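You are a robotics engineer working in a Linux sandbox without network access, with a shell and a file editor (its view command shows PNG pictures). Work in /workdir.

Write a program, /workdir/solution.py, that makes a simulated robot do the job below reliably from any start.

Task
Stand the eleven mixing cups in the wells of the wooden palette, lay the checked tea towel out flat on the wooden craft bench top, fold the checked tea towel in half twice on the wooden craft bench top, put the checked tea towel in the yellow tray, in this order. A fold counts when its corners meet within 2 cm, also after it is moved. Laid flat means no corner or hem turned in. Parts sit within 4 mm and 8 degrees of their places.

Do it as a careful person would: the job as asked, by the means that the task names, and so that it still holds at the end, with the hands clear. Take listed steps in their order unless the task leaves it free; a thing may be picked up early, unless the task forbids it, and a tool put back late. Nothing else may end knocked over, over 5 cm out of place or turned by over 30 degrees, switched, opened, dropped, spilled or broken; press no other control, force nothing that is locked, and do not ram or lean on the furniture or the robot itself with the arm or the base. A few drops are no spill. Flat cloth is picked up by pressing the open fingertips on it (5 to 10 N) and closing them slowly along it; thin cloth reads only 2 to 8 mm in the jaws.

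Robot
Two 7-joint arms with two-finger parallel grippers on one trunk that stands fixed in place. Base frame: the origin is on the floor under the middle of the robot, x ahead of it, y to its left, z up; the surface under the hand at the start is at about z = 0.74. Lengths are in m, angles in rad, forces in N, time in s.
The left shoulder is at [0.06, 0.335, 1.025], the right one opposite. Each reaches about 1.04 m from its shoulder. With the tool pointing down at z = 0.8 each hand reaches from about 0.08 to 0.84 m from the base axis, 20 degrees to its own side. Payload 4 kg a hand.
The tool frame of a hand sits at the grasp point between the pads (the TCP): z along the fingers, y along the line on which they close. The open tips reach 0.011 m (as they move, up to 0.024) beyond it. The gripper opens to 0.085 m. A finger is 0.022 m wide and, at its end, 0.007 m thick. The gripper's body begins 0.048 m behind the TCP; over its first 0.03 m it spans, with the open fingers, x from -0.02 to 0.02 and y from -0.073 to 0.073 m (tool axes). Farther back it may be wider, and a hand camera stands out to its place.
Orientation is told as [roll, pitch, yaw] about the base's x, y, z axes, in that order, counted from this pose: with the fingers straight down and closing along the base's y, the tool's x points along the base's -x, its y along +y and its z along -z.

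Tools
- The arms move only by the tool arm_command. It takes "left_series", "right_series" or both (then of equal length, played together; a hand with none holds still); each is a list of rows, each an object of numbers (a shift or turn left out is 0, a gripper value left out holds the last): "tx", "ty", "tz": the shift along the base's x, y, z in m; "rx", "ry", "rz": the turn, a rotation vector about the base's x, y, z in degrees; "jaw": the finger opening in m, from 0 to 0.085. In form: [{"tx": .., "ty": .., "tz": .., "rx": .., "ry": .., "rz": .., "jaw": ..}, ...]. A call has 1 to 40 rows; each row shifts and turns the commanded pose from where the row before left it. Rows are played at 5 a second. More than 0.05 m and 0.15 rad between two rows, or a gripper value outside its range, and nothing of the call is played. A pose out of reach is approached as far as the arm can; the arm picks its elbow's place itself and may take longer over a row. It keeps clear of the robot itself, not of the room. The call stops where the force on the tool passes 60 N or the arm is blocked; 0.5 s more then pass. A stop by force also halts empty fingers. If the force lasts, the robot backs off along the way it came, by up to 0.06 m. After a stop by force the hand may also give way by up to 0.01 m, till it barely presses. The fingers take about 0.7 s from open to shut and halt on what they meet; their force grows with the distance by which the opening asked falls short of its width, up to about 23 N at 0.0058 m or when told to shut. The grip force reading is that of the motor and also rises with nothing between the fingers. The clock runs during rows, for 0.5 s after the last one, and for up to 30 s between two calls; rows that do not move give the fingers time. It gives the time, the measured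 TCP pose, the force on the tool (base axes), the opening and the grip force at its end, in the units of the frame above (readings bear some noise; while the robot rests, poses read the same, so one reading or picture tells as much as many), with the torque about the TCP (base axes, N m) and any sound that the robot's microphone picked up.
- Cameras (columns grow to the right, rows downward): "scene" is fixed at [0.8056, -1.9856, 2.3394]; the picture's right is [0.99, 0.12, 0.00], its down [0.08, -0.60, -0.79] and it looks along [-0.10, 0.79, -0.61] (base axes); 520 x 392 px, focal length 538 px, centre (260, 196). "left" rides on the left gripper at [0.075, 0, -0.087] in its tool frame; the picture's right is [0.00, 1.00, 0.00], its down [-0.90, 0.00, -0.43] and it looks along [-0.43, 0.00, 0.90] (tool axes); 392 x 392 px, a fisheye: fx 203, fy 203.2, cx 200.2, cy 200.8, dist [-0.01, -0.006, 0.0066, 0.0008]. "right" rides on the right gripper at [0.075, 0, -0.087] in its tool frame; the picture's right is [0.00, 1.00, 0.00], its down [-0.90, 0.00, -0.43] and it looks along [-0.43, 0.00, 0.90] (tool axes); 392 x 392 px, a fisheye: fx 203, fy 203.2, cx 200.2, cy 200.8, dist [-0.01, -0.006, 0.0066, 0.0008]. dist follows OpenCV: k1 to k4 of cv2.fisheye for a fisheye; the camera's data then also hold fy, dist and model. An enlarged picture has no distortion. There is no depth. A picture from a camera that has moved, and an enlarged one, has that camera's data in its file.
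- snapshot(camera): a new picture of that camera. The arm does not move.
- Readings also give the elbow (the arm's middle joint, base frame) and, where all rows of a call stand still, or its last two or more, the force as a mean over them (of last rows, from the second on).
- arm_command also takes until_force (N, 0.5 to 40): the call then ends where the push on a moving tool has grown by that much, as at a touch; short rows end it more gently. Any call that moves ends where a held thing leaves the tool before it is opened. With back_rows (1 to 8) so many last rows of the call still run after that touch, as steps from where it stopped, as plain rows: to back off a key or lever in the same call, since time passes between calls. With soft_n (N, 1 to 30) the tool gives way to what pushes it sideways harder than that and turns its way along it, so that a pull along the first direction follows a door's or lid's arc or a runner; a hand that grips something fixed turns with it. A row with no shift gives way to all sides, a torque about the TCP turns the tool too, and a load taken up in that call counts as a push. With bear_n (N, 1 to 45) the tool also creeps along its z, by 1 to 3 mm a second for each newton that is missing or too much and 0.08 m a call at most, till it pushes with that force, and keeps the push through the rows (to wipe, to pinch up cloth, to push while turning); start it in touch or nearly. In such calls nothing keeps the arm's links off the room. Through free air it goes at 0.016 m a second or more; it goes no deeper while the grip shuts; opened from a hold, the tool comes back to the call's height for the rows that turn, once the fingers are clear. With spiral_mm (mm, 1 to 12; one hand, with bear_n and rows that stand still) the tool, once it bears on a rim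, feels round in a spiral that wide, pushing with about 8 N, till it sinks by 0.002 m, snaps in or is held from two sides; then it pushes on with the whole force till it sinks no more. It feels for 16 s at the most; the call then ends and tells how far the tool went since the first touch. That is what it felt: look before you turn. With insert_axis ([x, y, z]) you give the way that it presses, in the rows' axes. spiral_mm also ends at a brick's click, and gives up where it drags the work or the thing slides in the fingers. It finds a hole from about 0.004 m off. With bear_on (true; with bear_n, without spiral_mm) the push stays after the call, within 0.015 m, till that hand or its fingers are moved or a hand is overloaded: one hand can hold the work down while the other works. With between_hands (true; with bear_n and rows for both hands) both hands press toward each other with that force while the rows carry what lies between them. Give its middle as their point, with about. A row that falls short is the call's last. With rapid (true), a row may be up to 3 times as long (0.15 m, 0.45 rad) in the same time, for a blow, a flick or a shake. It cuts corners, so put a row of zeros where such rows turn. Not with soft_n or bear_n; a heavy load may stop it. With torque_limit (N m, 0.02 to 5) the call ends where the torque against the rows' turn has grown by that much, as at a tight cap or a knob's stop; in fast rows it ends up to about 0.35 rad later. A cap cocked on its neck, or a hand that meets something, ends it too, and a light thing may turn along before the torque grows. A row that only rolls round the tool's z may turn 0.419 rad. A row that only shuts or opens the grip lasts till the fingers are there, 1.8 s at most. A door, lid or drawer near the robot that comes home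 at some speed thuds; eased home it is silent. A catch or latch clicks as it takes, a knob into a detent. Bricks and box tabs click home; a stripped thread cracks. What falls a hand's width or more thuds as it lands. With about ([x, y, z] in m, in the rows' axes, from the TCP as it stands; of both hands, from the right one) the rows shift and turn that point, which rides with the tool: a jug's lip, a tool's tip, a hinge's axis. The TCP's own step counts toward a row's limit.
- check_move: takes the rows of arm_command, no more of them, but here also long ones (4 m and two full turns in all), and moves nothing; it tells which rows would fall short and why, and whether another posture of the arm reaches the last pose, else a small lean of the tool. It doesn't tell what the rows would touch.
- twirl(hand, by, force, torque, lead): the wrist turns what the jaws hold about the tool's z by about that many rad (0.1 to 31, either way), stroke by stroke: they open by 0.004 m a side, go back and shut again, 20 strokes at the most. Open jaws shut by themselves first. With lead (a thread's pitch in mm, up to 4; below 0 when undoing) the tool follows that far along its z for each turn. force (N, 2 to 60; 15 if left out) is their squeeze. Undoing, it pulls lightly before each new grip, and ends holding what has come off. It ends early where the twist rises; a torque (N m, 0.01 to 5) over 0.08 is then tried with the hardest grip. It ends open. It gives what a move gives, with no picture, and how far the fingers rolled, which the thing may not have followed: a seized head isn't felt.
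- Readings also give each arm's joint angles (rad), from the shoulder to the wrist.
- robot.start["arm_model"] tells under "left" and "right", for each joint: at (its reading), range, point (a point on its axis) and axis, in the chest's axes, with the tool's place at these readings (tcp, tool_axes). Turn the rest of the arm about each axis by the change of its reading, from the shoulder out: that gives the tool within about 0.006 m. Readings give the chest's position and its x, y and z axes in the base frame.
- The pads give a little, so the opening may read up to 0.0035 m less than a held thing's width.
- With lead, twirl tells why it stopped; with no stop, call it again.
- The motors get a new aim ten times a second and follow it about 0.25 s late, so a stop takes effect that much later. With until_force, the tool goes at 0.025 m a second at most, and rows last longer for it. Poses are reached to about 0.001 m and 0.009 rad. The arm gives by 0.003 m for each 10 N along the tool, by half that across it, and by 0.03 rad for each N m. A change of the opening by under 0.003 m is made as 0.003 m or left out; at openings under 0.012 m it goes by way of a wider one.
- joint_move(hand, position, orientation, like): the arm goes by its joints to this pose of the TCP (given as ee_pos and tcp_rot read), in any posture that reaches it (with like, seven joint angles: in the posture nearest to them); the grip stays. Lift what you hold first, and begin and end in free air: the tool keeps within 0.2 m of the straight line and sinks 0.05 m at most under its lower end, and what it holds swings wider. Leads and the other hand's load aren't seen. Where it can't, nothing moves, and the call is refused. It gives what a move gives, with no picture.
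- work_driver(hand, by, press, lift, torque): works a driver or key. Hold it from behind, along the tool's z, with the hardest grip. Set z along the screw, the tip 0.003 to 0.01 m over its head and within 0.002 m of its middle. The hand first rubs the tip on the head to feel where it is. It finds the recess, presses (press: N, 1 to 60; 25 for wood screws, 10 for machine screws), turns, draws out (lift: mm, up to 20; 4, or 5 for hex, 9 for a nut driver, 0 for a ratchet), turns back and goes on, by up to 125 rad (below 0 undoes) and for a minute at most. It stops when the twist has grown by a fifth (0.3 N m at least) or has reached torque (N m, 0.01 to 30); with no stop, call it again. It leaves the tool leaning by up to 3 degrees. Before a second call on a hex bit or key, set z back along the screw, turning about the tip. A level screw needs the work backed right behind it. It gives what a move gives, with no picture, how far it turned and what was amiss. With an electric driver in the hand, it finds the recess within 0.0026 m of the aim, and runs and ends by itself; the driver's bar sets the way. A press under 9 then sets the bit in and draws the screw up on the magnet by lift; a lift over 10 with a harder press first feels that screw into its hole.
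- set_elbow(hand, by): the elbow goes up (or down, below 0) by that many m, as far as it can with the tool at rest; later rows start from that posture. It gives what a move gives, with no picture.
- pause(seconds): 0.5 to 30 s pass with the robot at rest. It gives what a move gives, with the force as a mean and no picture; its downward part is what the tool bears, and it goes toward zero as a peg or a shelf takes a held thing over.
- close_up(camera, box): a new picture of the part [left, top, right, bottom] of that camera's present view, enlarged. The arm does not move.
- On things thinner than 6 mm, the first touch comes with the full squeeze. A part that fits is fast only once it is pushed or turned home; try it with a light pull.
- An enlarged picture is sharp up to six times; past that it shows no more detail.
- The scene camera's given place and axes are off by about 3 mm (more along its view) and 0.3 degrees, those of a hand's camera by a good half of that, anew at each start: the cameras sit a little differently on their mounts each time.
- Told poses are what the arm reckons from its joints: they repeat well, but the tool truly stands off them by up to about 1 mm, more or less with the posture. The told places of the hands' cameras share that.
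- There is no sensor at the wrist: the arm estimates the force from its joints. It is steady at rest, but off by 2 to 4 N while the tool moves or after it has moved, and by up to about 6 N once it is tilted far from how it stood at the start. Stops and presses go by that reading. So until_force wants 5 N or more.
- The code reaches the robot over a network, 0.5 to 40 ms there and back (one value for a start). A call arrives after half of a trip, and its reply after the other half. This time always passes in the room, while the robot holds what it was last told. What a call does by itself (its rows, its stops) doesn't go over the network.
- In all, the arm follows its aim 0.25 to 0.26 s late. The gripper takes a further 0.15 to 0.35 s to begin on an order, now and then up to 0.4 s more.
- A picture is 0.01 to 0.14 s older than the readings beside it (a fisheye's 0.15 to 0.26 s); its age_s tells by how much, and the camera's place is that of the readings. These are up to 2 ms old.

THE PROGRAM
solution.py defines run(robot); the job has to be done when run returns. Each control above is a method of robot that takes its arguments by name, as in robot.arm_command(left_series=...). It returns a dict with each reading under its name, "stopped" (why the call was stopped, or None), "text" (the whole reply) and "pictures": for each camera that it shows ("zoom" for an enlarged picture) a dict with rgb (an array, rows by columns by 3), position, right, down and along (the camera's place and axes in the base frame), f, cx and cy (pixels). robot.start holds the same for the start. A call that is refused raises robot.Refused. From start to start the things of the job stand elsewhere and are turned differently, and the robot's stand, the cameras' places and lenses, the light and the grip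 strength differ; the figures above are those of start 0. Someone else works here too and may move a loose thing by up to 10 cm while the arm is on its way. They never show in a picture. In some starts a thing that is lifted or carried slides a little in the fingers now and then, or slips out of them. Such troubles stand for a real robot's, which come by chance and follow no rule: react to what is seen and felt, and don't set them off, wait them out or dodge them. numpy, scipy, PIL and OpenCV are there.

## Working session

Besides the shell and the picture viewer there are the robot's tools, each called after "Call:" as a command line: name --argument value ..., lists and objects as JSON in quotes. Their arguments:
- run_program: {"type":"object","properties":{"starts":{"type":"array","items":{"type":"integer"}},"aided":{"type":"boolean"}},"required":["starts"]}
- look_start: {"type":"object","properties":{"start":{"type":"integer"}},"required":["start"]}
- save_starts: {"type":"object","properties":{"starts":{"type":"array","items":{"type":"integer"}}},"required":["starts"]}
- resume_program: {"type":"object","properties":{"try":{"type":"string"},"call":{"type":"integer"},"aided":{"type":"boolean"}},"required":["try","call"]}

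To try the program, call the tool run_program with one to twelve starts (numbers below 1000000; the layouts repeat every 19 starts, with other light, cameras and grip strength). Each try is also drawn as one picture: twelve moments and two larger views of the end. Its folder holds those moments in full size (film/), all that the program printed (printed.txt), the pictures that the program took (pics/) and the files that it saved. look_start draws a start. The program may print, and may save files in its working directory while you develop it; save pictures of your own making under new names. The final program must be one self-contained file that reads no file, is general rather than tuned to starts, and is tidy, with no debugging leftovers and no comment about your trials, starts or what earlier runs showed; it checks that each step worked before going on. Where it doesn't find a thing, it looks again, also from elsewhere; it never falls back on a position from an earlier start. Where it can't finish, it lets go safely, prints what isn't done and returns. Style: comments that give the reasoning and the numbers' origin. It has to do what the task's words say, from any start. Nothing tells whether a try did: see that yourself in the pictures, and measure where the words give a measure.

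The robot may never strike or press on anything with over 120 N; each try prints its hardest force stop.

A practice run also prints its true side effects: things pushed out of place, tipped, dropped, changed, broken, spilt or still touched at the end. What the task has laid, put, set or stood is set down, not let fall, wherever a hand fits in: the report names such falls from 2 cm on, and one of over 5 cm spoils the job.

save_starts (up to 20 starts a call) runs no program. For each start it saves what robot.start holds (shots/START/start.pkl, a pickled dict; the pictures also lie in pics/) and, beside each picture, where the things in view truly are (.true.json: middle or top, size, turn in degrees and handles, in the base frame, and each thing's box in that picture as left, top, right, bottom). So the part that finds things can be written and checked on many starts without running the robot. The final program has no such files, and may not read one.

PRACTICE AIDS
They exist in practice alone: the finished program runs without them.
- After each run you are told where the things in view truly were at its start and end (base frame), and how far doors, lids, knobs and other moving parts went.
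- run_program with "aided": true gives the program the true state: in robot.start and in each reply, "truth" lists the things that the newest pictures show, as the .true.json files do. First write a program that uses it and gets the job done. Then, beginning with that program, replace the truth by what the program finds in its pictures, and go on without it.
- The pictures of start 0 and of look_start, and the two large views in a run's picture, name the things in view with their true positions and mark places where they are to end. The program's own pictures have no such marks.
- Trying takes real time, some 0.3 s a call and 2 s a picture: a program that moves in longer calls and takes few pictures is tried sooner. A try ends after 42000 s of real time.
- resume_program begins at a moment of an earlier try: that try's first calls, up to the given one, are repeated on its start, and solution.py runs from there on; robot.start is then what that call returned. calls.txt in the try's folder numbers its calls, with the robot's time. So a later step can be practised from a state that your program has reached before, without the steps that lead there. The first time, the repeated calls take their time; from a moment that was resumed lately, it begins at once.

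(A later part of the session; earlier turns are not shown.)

```bash
cd /workdir && ls && ls src dev && wc -l src/*
```

```text
dev
log.txt
pics
runs
shots
solution.py
src
src_bak10
src_bak11
src_bak12
src_bak13
src_bak14
src_bak15
src_bak16
src_bak17
src_bak18
src_bak19
src_bak20
src_bak21
src_bak22
src_bak8
src_bak9
start0
view
dev:
after_flat.py
boards.py
brief.py
build.py
cfg.sh
corners.py
creases.py
e1.py
e10.py
e11.py
e12.py
e13.py
e14.py
e15.py
e16.py
e17.py
e18.py
e19.py
e2.py
e20.py
e21.py
e22.py
e23.py
e24.py
e25.py
e26.py
e27.py
e3.py
e4.py
e5.py
e6.py
e7.py
e8.py
e9.py
ed.py
est_data.py
flow.py
fold1.py
folds.py
gaps.py
hang1.py
hooks.py
kin.py
l610.sh
l614.sh
l654.sh
l658.sh
last.sh
layers.py
m17.py
m20.py
m22.py
mock.py
mont.py
packets.py
pick.sh
pics.py
side.py
sol.py
strips.py
summ.py
t_blunt.py
t_carry.py
t_carry2.py
t_cl.py
t_cl2.py
t_cl3.py
t_class.py
t_corner.py
t_cup.py
t_deep.py
t_edge.py
t_elbow.py
t_est.py
t_est2.py
t_est3.py
t_est4.py
t_est5.py
t_est6.py
t_f1map.py
t_f1why.py
t_f2.py
t_flat.py
t_gap.py
t_gap2.py
t_inset.py
t_ledge.py
t_ledge2.py
t_m.py
t_origin.py
t_over.py
t_par.py
t_pat.py
t_press.py
t_ridge.py
t_seg.py
t_seg2.py
t_shear.py
t_shear2.py
t_slay.py
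t_spots.py
t_strip.py
t_sv.py
t_thr.py
t_tilt.py
t_tips.py
tips.py
vis.py
x1.py
x2.py
x3.py
x4.py
x_base.py
y1.py
y10.py
y11.py
y12.py
y2.py
y3.py
y4.py
y5.py
y6.py
y7.py
y8.py
y9.py
z1.py
z2.py
z3.py
z4.py

src:
p0_head.py
p1_arms.py
p2_views.py
p3_bench.py
p4_cups_seen.py
p5_cups_job.py
p6_towel_seen.py
p7_towel_hands.py
p8_towel_job.py
p9_run.py
    77 src/p0_head.py
   247 src/p1_arms.py
   158 src/p2_views.py
   139 src/p3_bench.py
   188 src/p4_cups_seen.py
   277 src/p5_cups_job.py
   326 src/p6_towel_seen.py
   407 src/p7_towel_hands.py
   450 src/p8_towel_job.py
   147 src/p9_run.py
  2416 total
```

```bash
cd /workdir && cat src/p8*
```

```text
# ----------------------------------------------------------------------------------------
# Spreading and folding
# ----------------------------------------------------------------------------------------

SMOOTHING = 0.07  # rolls out a hem that is tucked under by half of that
FOLD_DRAG = 0.10  # how much further the hands go than the hanging halves are long
PACKET_Z = CLOTH_Z + 3 * LAYER
FLAT_MISFIT = 0.18  # at a corner; one with its very tip turned in has 0.28 or more
TALL_TIP = 0.005  # by parallax, which shows two thirds of a tip's height
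CORNER_GAP = 0.019  # the 2 cm allowed, less what the measure falls short
TIME_LIMIT = 3000   # s; the job takes about 750 s, and folding afresh 400 s more


def lies_flat(view, misfit):
    """Whether all of the towel shows, each corner has its pattern and each hem its full length."""
    if not view.is_open:
        return False
    points = np.array([corner.point for corner in view.outer_corners])
    sides = np.sort(np.linalg.norm(np.roll(points, -1, axis=0) - points, axis=1))
    short = np.max(np.repeat([TOWEL_WIDTH, TOWEL_LENGTH], 2) - sides)
    log('sides', view.share, sides, [round(corner.misfit, 2) for corner in view.outer_corners])  # DEV
    return short < misfit / 20 and max(corner.misfit for corner in view.outer_corners) < misfit


def first_in_reach(hands, options):
    """The first set of grips that the hands can take."""
    return next(filter(hands.can_pinch, options), None)


def hem_grips(hem):
    """The ways to take a hem's ends with the arms uncrossed. For a hem that runs away from the
    robot, the arm on its side of the lane has the most room at the near end."""
    chord, middle = hem.ends[0].point - hem.ends[1].point, hem.ends[0].point + hem.ends[1].point
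    order = 1 if chord[1] - 0.3 * np.sign(middle[1]) * chord[0] > 0 else -1
    # A short stretch ends before the corner, so that its second end needs no inset.
    insets = CORNER_INSET, np.clip(hem.length - CORNER_INSET - LEAST_SPAN, 0, CORNER_INSET)
    for step in (order, -order):
        grips = [Grip.on_corner(*hold) for hold in zip(HANDS, hem.ends[::step], insets[::step])]
        apart = grips[0].point - grips[1].point
        if apart[1] > -0.3 * hem.length and np.linalg.norm(apart) > LEAST_SPAN - 0.005:
            yield grips


def way_to_lay(grips):
    """The way that leaves the same side of the towel up, so that the held hem falls forward."""
    left, right = grips
    return 1 if cross(left.point - right.point, left.inward + right.inward) > 0 else -1


def lay_by_hem(hands, hem, grips, over_edge=False):
    """Hung by one hem, the towel falls open, and it is then drawn on to the bench. All of it
    comes to lie flat but for the hem in the hands."""
    left, right = grips
    way = 1 if over_edge else way_to_lay(grips)
    span = max(np.linalg.norm(left.point - right.point) - 0.004, LEAST_SPAN)
    # Where the hands hold only a part of the hem, the rest needs room beyond its second end.
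    rest_side = np.sign((hem.ends[1].point - hem.ends[0].point) @ (left.point - right.point))
    hands.track = hands.lane.place(TOWEL_WIDTH)[1] - rest_side * hem.flat * (TOWEL_LENGTH - hem.length) / 3
    log('== by hem', round(span,3), way, [(g.opening, g.flap) for g in grips])  # DEV
    hands.pinch(grips)
    if left.flap and right.flap:
        hands.hang(way, span)
    else:  # a crumpled end may hide any length of hem
        span = hands.stretch(way)
    depth = TOWEL_WIDTH if span > TOWEL_WIDTH - 0.02 else TOWEL_LENGTH
    if over_edge:
        hands.draw_over_edge(span, depth)
    beyond = depth / 2 + SMOOTHING - max(left.flap, right.flap)
    hands.lay(way, span, depth, hands.lane.place(depth)[0] + way * beyond)


def lay_afresh(hands, view, misses=0, side=0):
    """Lay the towel by its best hem within reach, or after a miss by the next best; returns
    whether there is one. To open a corner it goes over the bench's edge, if possible with the
    same side up (1) or the other (-1)."""
    options = [(hem, grips) for hem in view.hems[misses % 3:] for grips in hem_grips(hem)]
    if side:  # else a short hem turns the towel by a quarter, and then a long one can go either way
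        options.sort(key=lambda option: (not view.is_whole(option[0]),
                                         (way_to_lay(option[1]) != side) * option[0].length))
    for hem, grips in options:
        if hands.can_pinch(grips):
            lay_by_hem(hands, hem, grips, side and view.is_whole(hem))
            return True
    return False


def smooth(hands, view, flat):
    """Slide a nearly flat towel by the hem that lies best, so that the opposite one trails and
    rolls out; unlike a pinch, this leaves no crease. Returns whether it could be done."""
    if view.share < 0.62:
        return False
    for hem in view.hems:
        if not hem.flat or abs(hem.ends[0].hems[0][1]) < 0.9:
            continue
        breadth, depth = (TOWEL_LENGTH, TOWEL_WIDTH)[::1 if hem.length > 6.2 * CHECK else -1]
        along, across = hem.ends[0].hems
        square = np.array([[0, np.sign(along[1])], [np.sign(across[0]), 0]])
        goal = hands.lane.place(depth) - np.array([breadth, depth]) / 2 @ square
        if hem.length < breadth - 0.01:  # it must be laid again, which is easiest where it is
            goal[1] = hem.ends[0].point[1]
        pull = (hem.ends[0].point - goal) @ square[1]
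        if flat and pull < 0:
            continue
        if not flat:
            goal -= max(SMOOTHING - 0.01 - pull, 0) * square[1]
        along = unit(hem.ends[1].point - hem.ends[0].point)
        turn = np.transpose([along, unit(across - across @ along * along)]) @ square
        grips = first_in_reach(hands, (
            [replace(grip, travel=goal + (grip.point - hem.ends[0].point) @ turn - grip.point)
             for grip in grips] for grips in hem_grips(hem)))
        if grips and goal[0] > hands.lane.edge_x:
            log('== smooth', round(hem.length/CHECK,1), goal - hem.ends[0].point)  # DEV
            shifts = np.array([grip.travel for grip in grips])
            hands.slide(grips, shifts / 2 - 0.025 * square[0], shifts)
            return True
    return False


def take_heap(hands, view, misses):
    """By the tip that most likely is a corner, or after a miss by the next best."""
    def merit(tip):
        jut = tip.point - view.centre
        trailed = 0 if untouched else -jut @ hands.drawn
        return 0.3 * tip.real - 0.15 * tip.misfit + np.linalg.norm(jut) + trailed

    log('== unravel', misses)  # DEV
    # The heap as it was found hides its corners up to 6 cm in from its tips. A narrow pinch
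    # takes only the top layer, so that the rest can fall open, but it may miss.
    untouched = hands.drawn is None
    opening = PLEAT_OPENING + 0.015 * (misses % 2)
    options = [[Grip.on_tip(hand, tip, unit(view.centre - tip.point), 0.09 if untouched else 0.05, opening)]
               for tip in sorted(view.corners, key=merit, reverse=True)
               for hand in (HANDS if tip.point[1] > view.centre[1] else HANDS[::-1])]
    grips = first_in_reach(hands, options[misses % 6 // 2 * 2:] + options)
    if not grips:
        raise Trouble("no tip of the towel is within reach")
    hands.rest(OTHER[grips[0].hand])
    hands.pinch(grips)


def unravel(hands):
    """Make the towel in one hand show a hem. Its lowest point is a corner, and stretched
    between the hand and that corner it drops two more corners, with their hems. If it hangs
    too short for two hands, it is put down, to be taken by that corner next."""
    (first,) = hands.held
    start, end = hands.trail(first)
    try:
        tips = hands.look((start + end) / 2, 0.33).corners
    except OutOfSight:
        tips = []
    tips.sort(key=lambda tip: tip.point @ unit(end - start) - 0.05 * tip.real)
    options = [Grip.on_tip(OTHER[first], tip, tip.inward, 0.055 - 0.01 * tip.real) for tip in tips[:2]]
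    grips = first_in_reach(hands, ([grip] for grip in options if np.linalg.norm(
        at_height(grip.point, BENCH_Z) - hands.tip(first)) > LEAST_SPAN))
    if grips:
        hands.pinch(grips)
        hands.track = hands.lane.middle[1]
        hands.lay(1, hands.stretch(1), TOWEL_WIDTH, hands.lane.middle[0] + 0.13)
    else:
        log('== short', len(tips))  # DEV
        hands.rest(OTHER[first])
        hands.put_down(first)


def recover(hands):
    """After a failed step, free the hands. Returns whether the towel had to be put down."""
    for hand in sorted(hands.held, key=hands.arms.opening):
        if hands.arms.opening(hand) < 0.0005 or len(hands.held) == 2 or hands.tip(hand)[2] < BENCH_Z + 0.05:
            hands.let_go([hand])
    hanging = list(hands.held)
    for hand in hanging:
        hands.rest(OTHER[hand])
        hands.put_down(hand)
    for hand in filter(hands.arms.is_contorted, HANDS):
        log('FLIPPED', hand)  # DEV
        with suppress(Trouble):
            hands.arms.shift([hand], z=0.08)
        hands.arms.go_home(hand)
    return bool(hanging)


def spread(hands):
    """Get the towel flat and into its place, and return the view of it."""
    misses = slides = mendings = 0
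    pressed = False
    while hands.arms.time < TIME_LIMIT and misses < 12:
        try:
            if recover(hands):
                misses = 0
            view = hands.look()
            raised = [corner for corner in view.corners
                      if corner.real and view.shortfall(corner.point) > 0.0047]
            if view.is_open and raised and not pressed:
                pressed = True
                for corner in raised:
                    hands.press_tip(corner)
                continue
            # The very tip of a corner may keep a crease that no laying takes out.
            flat = lies_flat(view, FLAT_MISFIT + np.interp(mendings, [0, 5, 8], [0, 0.07, 0.2]))
            if flat:
                depth = sum(view.box.size) - view.box.leftward[1]
                if np.linalg.norm(view.centre - hands.lane.place(depth)) < 0.03 or slides > 2:
                    return view
            else: dev_budget()  # DEV
            slides += 1
            if (flat or slides <= 1 + view.is_open) and smooth(hands, view, flat):
                continue
            slides, pressed = 0, False
            # A picture does not tell to which side a tip is turned in, so the sides take turns.
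            if not lay_afresh(hands, view, misses, view.is_open * (-1) ** mendings):
                take_heap(hands, view, misses)
                unravel(hands)
            misses, mendings = 0, mendings + view.is_open
        except Trouble as trouble:
            report(trouble)
            misses += 1
    raise Trouble("the towel does not lie flat")


def strip_place(lane):
    """Where the middle of the first fold belongs: clear of the bench's edge and the board, and
    no further to the right than the left hand can bring the corners in the second fold."""
    return np.array([max(lane.edge_x + 0.035, 0.385), max(lane.right_y + 0.033 + TOWEL_WIDTH / 2, -0.04)])


def harmless_orders(hands, view, ends):
    """The orders in which the left and right hand may take the ends of the first fold. A tip
    that stands up gets tucked in if its half goes below, so the tallest is to go on top."""
    heights = np.array([hands.tip_height(view, corner, corner.point, 0.25) for corner in view.outer_corners])
    dev_tips(view, heights)  # DEV
    heights -= heights.min()
    sides = np.sign([cross(corner.point - ends[1], ends[0] - ends[1]) for corner in view.outer_corners])
    below = {order: heights[sides != order].max() for order in (1, -1)}
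    log('  below', below)  # DEV
    return [ends[::order] for order in below if below[order] < max(TALL_TIP, below[-order] + 0.001)]


def fold_once(hands, sheet, particular):
    """Lift the towel by its short centre line, so that its halves hang against each other, and
    lay them down together towards the robot. No hem is touched, and the pinched ridge becomes
    the fold. Returns the strip's top layer, or None if the towel must first lie otherwise."""
    ends = np.array([sheet.find((TOWEL_LENGTH / 2, across)) for across in (0.04, TOWEL_WIDTH - 0.04)])
    way, hanging = direction(180), TOWEL_LENGTH / 2 - 0.4 * PLEAT_OPENING
    end = strip_place(hands.lane) - 0.017 * way  # the ridge tips forwards by that much
    start = end - (hanging + FOLD_DRAG) * way
    # It is turned square right before the robot, where both arms have reach to spare.
    lifting = [((end[0] + 0.12, 0.0), hanging + 0.035, 0, share) for share in np.linspace(0, 1, 5)]
    lifting.append((start, hanging + 0.035, 10))
    # The way sets out shallow, so that the hems are brushed backwards as they touch and do not buckle.
    laying = [(start + 0.02 * way, hanging + 0.006, 10), (start + 0.08 * way, hanging - 0.025, 10),
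              (end - 0.05 * way, 0.03), (end - 0.03 * way, 0.018), (end, 0.018)]
    # Twisted jaws shift the halves along the fold. That makes up for the shear of the weave, and
    # in advance for half of what the inner layer gains in the second fold.
    twist = np.degrees(np.arcsin(np.clip((INNER_GAIN / 2 - 0.9 * sheet.shear) / PLEAT_OPENING, -0.4, 0.4)))
    log('== fold 1', round(sheet.view.box.angle), 'shear', round(1000 * sheet.shear, 1), 'twist', round(twist)); log_towel('flat')  # DEV
    orders = harmless_orders(hands, sheet.view, ends) if particular else [ends, ends[::-1]]
    ridge = hands.plan_ridge(orders, PLEAT_OPENING, way, lifting + laying, twist)
    if not ridge:
        return None
    hands.pinch(ridge.grips)
    hands.carry(ridge, lifting)
    hands.carry(ridge, laying)
    hands.leave(ridge)
    # The far half lies on top. Counted from its other end, a hem's pattern is reversed.
    senses = [np.sign(direction(bearing(axis) + ridge.turn) @ (-1, 1)) for axis in sheet.axes]
    return replace(sheet, stripes=sheet.stripes * senses, size=sheet.size / (2, 1))


def slanted(point, height, heading, lean, towards, opening=0.0):
    """The pose whose fingers lean towards a bearing, with the tip of the one on the left of the
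    heading at a point, and its lowest edge at a height over the bench."""
    axes = tool_axes(tool_pose(np.zeros(3), heading, lean, towards))
    edge = np.abs(axes[2, :2]) @ (FINGER_WIDTH / 2, FINGER_THICKNESS)
    tip = (0.0, -opening / 2, tip_length(opening))
    return tool_pose(at_height(point, BENCH_Z + height + edge), heading, lean, towards, tip)


class EdgeHold:
    """Both hands at the left edge of the folded towel. A pinch from above would shift its layers
    against each other, so they take it by its faces."""

    def __init__(self, hands, view, depth, thickness):
        self.hands, self.arms, self.thickness = hands, hands.arms, thickness
        self.near_left, self.far_left = view.square_corner(-1, 1), view.square_corner(1, 1)
        self.grips = {"left": self.far_left + (-0.026, -depth), "right": self.near_left + (0.028, -0.024)}

    def do(self):
        """Take the edge, move it and leave it; returns whether the hands kept hold of it."""
        try:
            self.take_loop()
            self.take_corners()
            self.move()
        except Trouble as trouble:
            report(trouble)
            self.back_out()
            return False
        self.leave()
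        return True

    def raised(self, gap):
        """The right hand's pose with the near left corner this far off the bench."""
        return slanted(self.grips["right"] - (0.008, 0), gap + self.thickness, 90, 35, 0)

    def take_loop(self):
        """The first fold is a loop 1 cm high, so that one slanting finger gets under it."""
        arms, opening = self.arms, 0.03

        def wedge(back, width, height=0.0005):
            lower_tip = self.grips["right"] - (back + width * direction(35)[0], 0)
            return slanted(lower_tip, height, 90, 35, 0, width)

        waiting = slanted(self.near_left + (0.12, 0.06), 0.07, 20, 40, -90, 0.06)
        arms.move({"left": waiting, "right": wedge(0.016, opening, 0.06)},
                  jaw={"left": 0.06, "right": opening}, rapid=True)
        arms.raise_elbow("left", 0.025)  # the slanting hand brings it further out than any other step
        arms.move({"right": [wedge(0.016, opening), wedge(0, opening)]}, step=0.008)
        for width in (0.6 * opening, 0.2 * opening):  # the lower finger stays on the bench
            with suppress(Slipped):  # a loop that gives way in the jaws may be told as lost
                arms.move({"right": wedge(0, width + 0.0024)}, jaw=width)
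        arms.set_jaws(["right"], 0, 0)
        arms.move({"right": self.raised(0.031)}, step=0.012)
        log('  loop', arms.opening('right')); hand_shot(arms, 'left', 'lift', (100, 130, 340, 370))  # DEV
        self.hands.check_hold(0.0013, ["right"])

    def take_corners(self):
        """Only right below the other hand is the edge off the bench. There the left hand puts a
        finger in, and with that finger's low side ahead it ploughs along to the far corners."""
        arms, grip, opening = self.arms, self.grips["left"], 0.02 + self.thickness
        inside = self.near_left + (0.025, -0.034)
        entry = [slanted(inside + shift, height, 42, 45, -95, 0.06) for shift, height in (
            ((0.03, 0.074), 0.03), ((0.004, 0.046), 0.002), ((0.0, 0.0), 0.002))]
        arms.move({"left": entry[:2]}, step=0.02)
        arms.move({"left": entry[2]}, step=0.01)
        hand_shot(arms, 'left', 'in', (90, 130, 330, 370)); log('  in', arms.force('left'), arms.force('right'))  # DEV
        first = inside + 0.055 * unit(grip - inside)
        arms.move({"left": slanted(first, 0.002, 15, 50, -90, 0.045), "right": self.raised(0.014)},
                  jaw={"left": [0.055, 0.05, 0.045]}, step=0.008)
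        arms.move({"left": [slanted(grip - (back, 0), 0.002, heading, 50, -90, opening)
                            for back, heading in ((0.034, 10), (0.0, 0))]},
                  jaw=np.linspace(0.045, opening, 4)[1:], step=0.008)
        hand_shot(arms, 'left', 'end', (90, 130, 330, 370))  # DEV
        widths = np.linspace(opening, 0, 5)
        with suppress(Slipped):
            arms.move({"left": [slanted(grip, 0.002, 0, 50, -90, width) for width in widths]}, jaw=widths[1:])
        arms.set_jaws(["left"], 0)
        hand_shot(arms, 'left', 'shut', (90, 130, 330, 370)); log('  corners', [arms.opening(h) for h in HANDS]); log_towel()  # DEV
        self.hands.check_hold(0.0013, HANDS)

    def back_out(self):
        """After a miss, each hand draws its fingers out the way they point, the left one first."""
        arms = self.arms
        for hand in HANDS:
            lifted = shifted(arms.aim[hand], z=0.012)
            back = shifted(lifted, *-0.06 * tool_axes(lifted)[:, 2])
            arms.move({hand: [lifted] * 4 + [back]}, jaw=max(arms.opening(hand), 0.03), step=0.01)
            arms.shift([hand], y=0.1 * (hand == "left"), z=0.06)
        self.hands.rest("left")


class PageTurn(EdgeHold):
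    """The second fold: the strip's left half is turned over like a page."""

    def __init__(self, hands, view):
        super().__init__(hands, view, 0.034, 0.01)
        # The grips' mirror images, less what the cloth gains as it falls out of the jaws.
        self.goals = {"left": view.square_corner(1, -1) + (-0.029, 0.044),
                      "right": view.square_corner(-1, -1) + (0.017, 0.030)}
        # The edge is taut once the hands are 5 mm further apart than their grips were.
        taut = self.goals["left"][0] - (self.grips["left"] - self.grips["right"])[0] - 0.005
        self.goals["right"][0] = max(self.goals["right"][0], taut)
        log('== fold 2', self.near_left, self.far_left, view.square_corner(-1, -1), view.square_corner(1, -1))  # DEV

    def move(self):
        """The arc stays well under the page's width, or it would pull the lower half along. The
        right hand rolls round with the fold, and the left one ends as far over as it reaches."""
        def on_arc(hand, share):
            return self.grips[hand] + share * (self.goals[hand] - self.grips[hand])

        paths = {hand: [] for hand in HANDS}
        for share, height, left_lean, right_lean, right_heading in (
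                (0.12, 0.045, 42, 25, 55), (0.5, 0.10, 20, 5, 0), (0.85, 0.055, 3, 5, -63), (1, 0.011, -5, 5, -90)):
            poses = [slanted(on_arc("left", share), height, 0, left_lean + more, -90) for more in range(0, 25, 5)]
            paths["left"].append(next((pose for pose in poses if in_reach("left", pose)), poses[-1]))
            paths["right"].append(slanted(on_arc("right", share), height + 0.005, right_heading, right_lean, 0))
        self.arms.move(paths, step=0.016)
        hand_shot(self.arms, 'left', 'over', (60, 80, 340, 360)); log('  over', [self.arms.opening(h) for h in HANDS], [self.arms.force(h) for h in HANDS]); log_towel()  # DEV

    def leave(self):
        """Each hand is drawn off outwards, which lays down the cloth that stood in its jaws. The
        right one opens wide on its way, since the loop springs open and may stay caught."""
        arms = self.arms
        arms.set_jaws(HANDS, 0.016)
        left = arms.aim["left"] + (0, 0, 0, 0, -6, 0)  # it leans, being at the end of its reach
        arms.move({"left": [shifted(left, y=-0.028, z=0.012), shifted(left, y=-0.033, z=0.1)],
                   "right": [shifted(arms.aim["right"], x=-0.047, z=0.012),
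                             shifted(arms.aim["right"], x=-0.052, z=0.1)]}, jaw={"right": 0.04}, step=0.012)
        hand_shot(arms, 'right', 'left', (60, 80, 340, 360)); log_towel('left')  # DEV
        arms.shift(["left"], y=0.15, z=0.1)
        self.hands.rest("left")


class Carry(EdgeHold):
    """The folded towel is drawn low over the rim of the tray, which stands next to it: if it
    hung, its hems would curl under as they land."""

    def __init__(self, hands, view):
        # The last fold is two loops in one another, 2 cm high, and the jaws must get past both.
        super().__init__(hands, view, dev_choice('depth'), 0.02)
        # The right hand needs room to draw off, and the left edge gains as it falls out of the jaws.
        self.shift = hands.lane.tray.centre - view.box.centre + (0.006, -0.008)
        log('== carry')  # DEV

    def move(self):
        length, way = np.linalg.norm(self.shift), unit(self.shift)
        paths = {hand: [] for hand in HANDS}
        for distance, height, left_lean, right_lean in (
                (0.015, 0.025, 35, 35), (0.06, 0.05, 15, 30), (length - 0.08, 0.05, 0, 25),
                (length - 0.02, 0.03, -10, 15), (length, 0.019, -15, 10)):
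            left, right = (self.grips[hand] + distance * way for hand in HANDS)
            paths["left"].append(slanted(left, height, 0, left_lean, -90))
            paths["right"].append(slanted(right, height + 0.005, 90, right_lean, 0))
        self.arms.move({h: p[:3] for h, p in paths.items()}, step=0.02); paths = {h: p[3:] for h, p in paths.items()}  # DEV
        hand_shot(self.arms, 'left', 'over', (60, 80, 340, 360)); hand_shot(self.arms, 'right', 'over', (60, 80, 340, 360)); log('  drawn', [self.arms.opening(h) for h in HANDS], [self.arms.force(h) for h in HANDS]); log_towel('over')  # DEV
        self.arms.move(paths, step=0.02)
        log_towel('laid')  # DEV

    def leave(self):
        """Each hand is drawn off outwards, and is above the rim before it gets there."""
        left, right = (self.arms.aim[hand] for hand in HANDS)
        self.arms.set_jaws(HANDS, 0.035)
        self.arms.move({"left": [shifted(left, y=0.04, z=0.025), shifted(left, y=0.06, z=0.09)],
                        "right": [shifted(right, x=-0.035, z=0.022), shifted(right, x=-0.05, z=0.09)]}, step=0.015)
        hand_shot(self.arms, 'right', 'left', (60, 80, 340, 360))  # DEV
        self.arms.shift(["right"], y=-0.2, z=0.05)


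def fold_again(hands, strip):
    """Check the first fold and make the second. Returns the packet's top layer."""
    middle = strip_place(hands.lane) + (TOWEL_LENGTH / 4, 0)
    for _ in range(3):
        strip = strip.seen_in(hands.look(middle, 0.33, CLOTH_Z + LAYER))
        if not strip.fills_its_size() or strip.least_gap() > CORNER_GAP:
            raise Trouble("the corners of the first fold do not meet")
        if np.linalg.norm(strip.view.centre - middle) > 0.03 or abs(strip.axes[1, 0]) > 0.14:
            raise Trouble("the once folded towel is out of its place")
        if PageTurn(hands, strip.view).do():
            # The corner that is now on top is the one diagonally opposite to the strip's.
            packet = replace(strip, stripes=-strip.stripes, size=strip.size / (1, 2))
            return packet.seen_in(hands.look(middle - (0, TOWEL_WIDTH / 4), 0.3, PACKET_Z))
    raise Trouble("the hands do not get hold of the folded edge")
```

```bash
cd /workdir && cat src/p9*
```

```text
# ----------------------------------------------------------------------------------------
# The job
# ----------------------------------------------------------------------------------------

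STEPS = STAND, SPREAD, FOLD, PUT_AWAY = ("stand the cups in the wells", "lay the towel out flat",
                                         "fold the towel twice", "put the towel in the tray")


class TowelJob:
    """The tray is slid aside to make room for the flat towel, and put back afterwards."""

    def __init__(self, eyes, board, edge_x, done):
        self.eyes, self.done = eyes, done
        eyes.arms.move({"right": resting_pose("right", 90)}, rapid=True)
        tray, _ = find_tray(eyes)
        self.lane = Lane(edge_x, board.corners[:, 1].max(), tray)
        self.hands = ClothHands(eyes, self.lane)
        self.tray_home = tray
        # The hands need 0.08 m beside the flat towel; at first the whole lane may be only 0.26 m wide.
        left_y = self.lane.place(TOWEL_WIDTH)[1] + TOWEL_LENGTH / 2 + 0.08
        spare = max(left_y + TRAY_SIZE[1] / 2 - tray.centre[1], 0)
        self.tray_aside = Rectangle(tray.centre + [0, spare], 0.0, TRAY_SIZE)

    def may_start_afresh(self):
        return self.eyes.arms.time < TIME_LIMIT - 500

    def move_tray(self, goal):
        recover(self.hands)
        self.hands.rest("right")
        tray, _ = find_tray(self.eyes, self.lane.tray.centre)
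        self.lane.tray = slide_tray(self.eyes, tray, goal)

    def check_folds(self, packet):
        """A fold that is amiss cannot be mended. Only if there is no time to spread the towel
        afresh is it put away as it is."""
        self.done.discard(FOLD)
        # Seen aslant from behind, a tip that stands up juts out beyond the layers below it.
        corner = packet.corner
        standing = self.hands.tip_height(packet.view, corner, corner.point + (0.2, 0.05) @ corner.hems, 0.2)
        gap = packet.corner_gap(3 * LAYER + max(standing, 0))
        log('RESULT standing', round(1000 * standing, 1), 'flat', round(1000 * packet.corner_gap(3 * LAYER), 1), 'est', round(1000 * gap, 1))  # DEV
        if DEV.get('lenient'): gap = 0 if packet.corner_gap(3 * LAYER) < 0.035 else gap  # DEV
        if packet.fills_its_size() and gap < CORNER_GAP:
            self.done.add(FOLD)
        elif self.may_start_afresh():
            raise Trouble("the corners of the folded towel do not meet")

    def look_in_tray(self):
        tray = self.lane.tray
        view = self.hands.look(tray.centre, 0.3, TRAY_FLOOR_Z + 4 * LAYER)
        log('in tray by', tray.outside(view.edge).max(), view.box.centre - tray.centre)  # DEV
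        if tray.outside(view.edge).max() > 0:
            raise Trouble("the towel is not all in the tray")
        return view

    def put_away(self, packet):
        for _ in range(3):
            # The slanting left hand needs 0.12 m between the towel and the tray.
            view = packet.view
            beside = [view.box.centre[0], view.edge[:, 1].max() + 0.12 + TRAY_SIZE[1] / 2]
            self.move_tray(Rectangle(np.array(beside), 0.0, TRAY_SIZE))
            packet = packet.seen_in(self.hands.look(view.centre, 0.3, PACKET_Z))
            if Carry(self.hands, packet.view).do():
                break
            packet = packet.seen_in(self.hands.look(view.centre, 0.3, PACKET_Z))
            self.check_folds(packet)
        self.check_folds(packet.seen_in(self.look_in_tray()))
        self.move_tray(self.tray_home)
        self.look_in_tray()
        self.done.add(PUT_AWAY)

    def spread_and_fold_once(self):
        """If the hands cannot fold the towel well as it lies, it is laid again by its best hem.
        That is a long one, and then either half can go on top."""
        for particular in (True, True, False):
            self.done.discard(SPREAD)
            view = spread(self.hands)
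            log('FLAT')  # DEV
            if lies_flat(view, FLAT_MISFIT + 0.07):
                self.done.add(SPREAD)
            strip = fold_once(self.hands, TopLayer.of_flat(view), particular)
            if strip:
                return strip
            log('== NO PLAN')  # DEV
            lay_afresh(self.hands, view)
        raise Trouble("the two hands find no room on the flat towel")

    def attempt(self):
        self.done.discard(FOLD)
        self.move_tray(self.tray_aside)
        packet = fold_again(self.hands, self.spread_and_fold_once())
        self.check_folds(packet)
        self.put_away(packet)

    def do(self):
        for _ in range(10):
            try:
                self.attempt()
                return
            except Trouble as trouble:
                if not self.may_start_afresh():
                    print(f"Leaving the towel, because {trouble}.")
                    break
                report(trouble)
        self.done.discard(FOLD)
        self.move_tray(self.tray_home)


def withdraw(arms):
    """Set down whatever a hand may still hold, let go and clear the bench."""
    for hand in HANDS:
        try:
            if arms.opening(hand) > 0.0005 and arms.readings[f"{hand}_gripper_force"] > 5:
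                height = arms.aim[hand][2] - BENCH_Z - tip_length(0.0)
                arms.shift([hand], z=0.01 - height, until_force=8)
                arms.set_jaws([hand], arms.opening(hand) + 0.012)
            arms.shift([hand], z=max(BENCH_Z + 0.2 - arms.aim[hand][2], 0.0))
        except Trouble as trouble:
            print(f"The {hand} hand stays where it is, because {trouble}.")


def run(robot):
    eyes = Eyes(Arms(robot))
    done = set()
    try:
        for hand in reversed(HANDS):
            eyes.arms.go_home(hand)
            eyes.balance(hand)
        eyes.arms.move({"left": resting_pose("left")}, rapid=True)
        cups = CupJob(eyes)
        cups.do()
        dev_cups_result(eyes, cups)  # DEV
        done.add(STAND)
        towel = TowelJob(eyes, cups.board, cups.edge_x, done)
        DEV['towel'] = towel  # DEV
        towel.do()
        towel.hands.rest("left")
        done.discard(STAND)
        cups.do()  # the swinging towel may have brushed one
        dev_cups_result(eyes, cups)  # DEV
        done.add(STAND)
    except Trouble as trouble:
        print(f"Stopping, because {trouble}.")
        log('STOP', trouble)  # DEV
        withdraw(eyes.arms)
    for step in STEPS:
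        print(f"{'Done' if step in done else 'NOT done'}: {step}.")
```

Call:
look_start --start 0

```text
t: 0.0
left_ee_pos: [0.4262, 0.173, 1.0831]
left_tcp_rot: [0.0, 0.0, 0.002]
left_wrist_force: [0.0, 0.0, 0.0]
left_ft_torque: [0.0, 0.0, 0.0]
left_gripper_width: 0.0853
left_gripper_force: 0.1
left_joint angles: [-0.079, 0.265, -0.639, 1.485, 0.159, 1.442, 2.576]
left_elbow: [0.1658, 0.345, 1.4319]
right_ee_pos: [0.474, -0.2664, 1.0145]
right_tcp_rot: [0.002, -0.002, 0.0]
right_wrist_force: [0.0, 0.0, 0.0]
right_ft_torque: [0.0, 0.0, 0.0]
right_gripper_width: 0.0853
right_gripper_force: 0.0
right_joint angles: [-0.651, 0.684, -1.414, 1.587, 0.679, 1.457, 2.334]
right_elbow: [0.2609, -0.4961, 1.355]
chest position: [-0.0001, 0.0, 1.0248]
chest axes: [[1.0, 0.0004, 0.0], [-0.0004, 1.0, 0.0], [0.0, 0.0, 1.0]]
pictures: runs/082_start0/pics/000_scene.png, runs/082_start0/pics/000_right.png, runs/082_start0/pics/000_left.png
```

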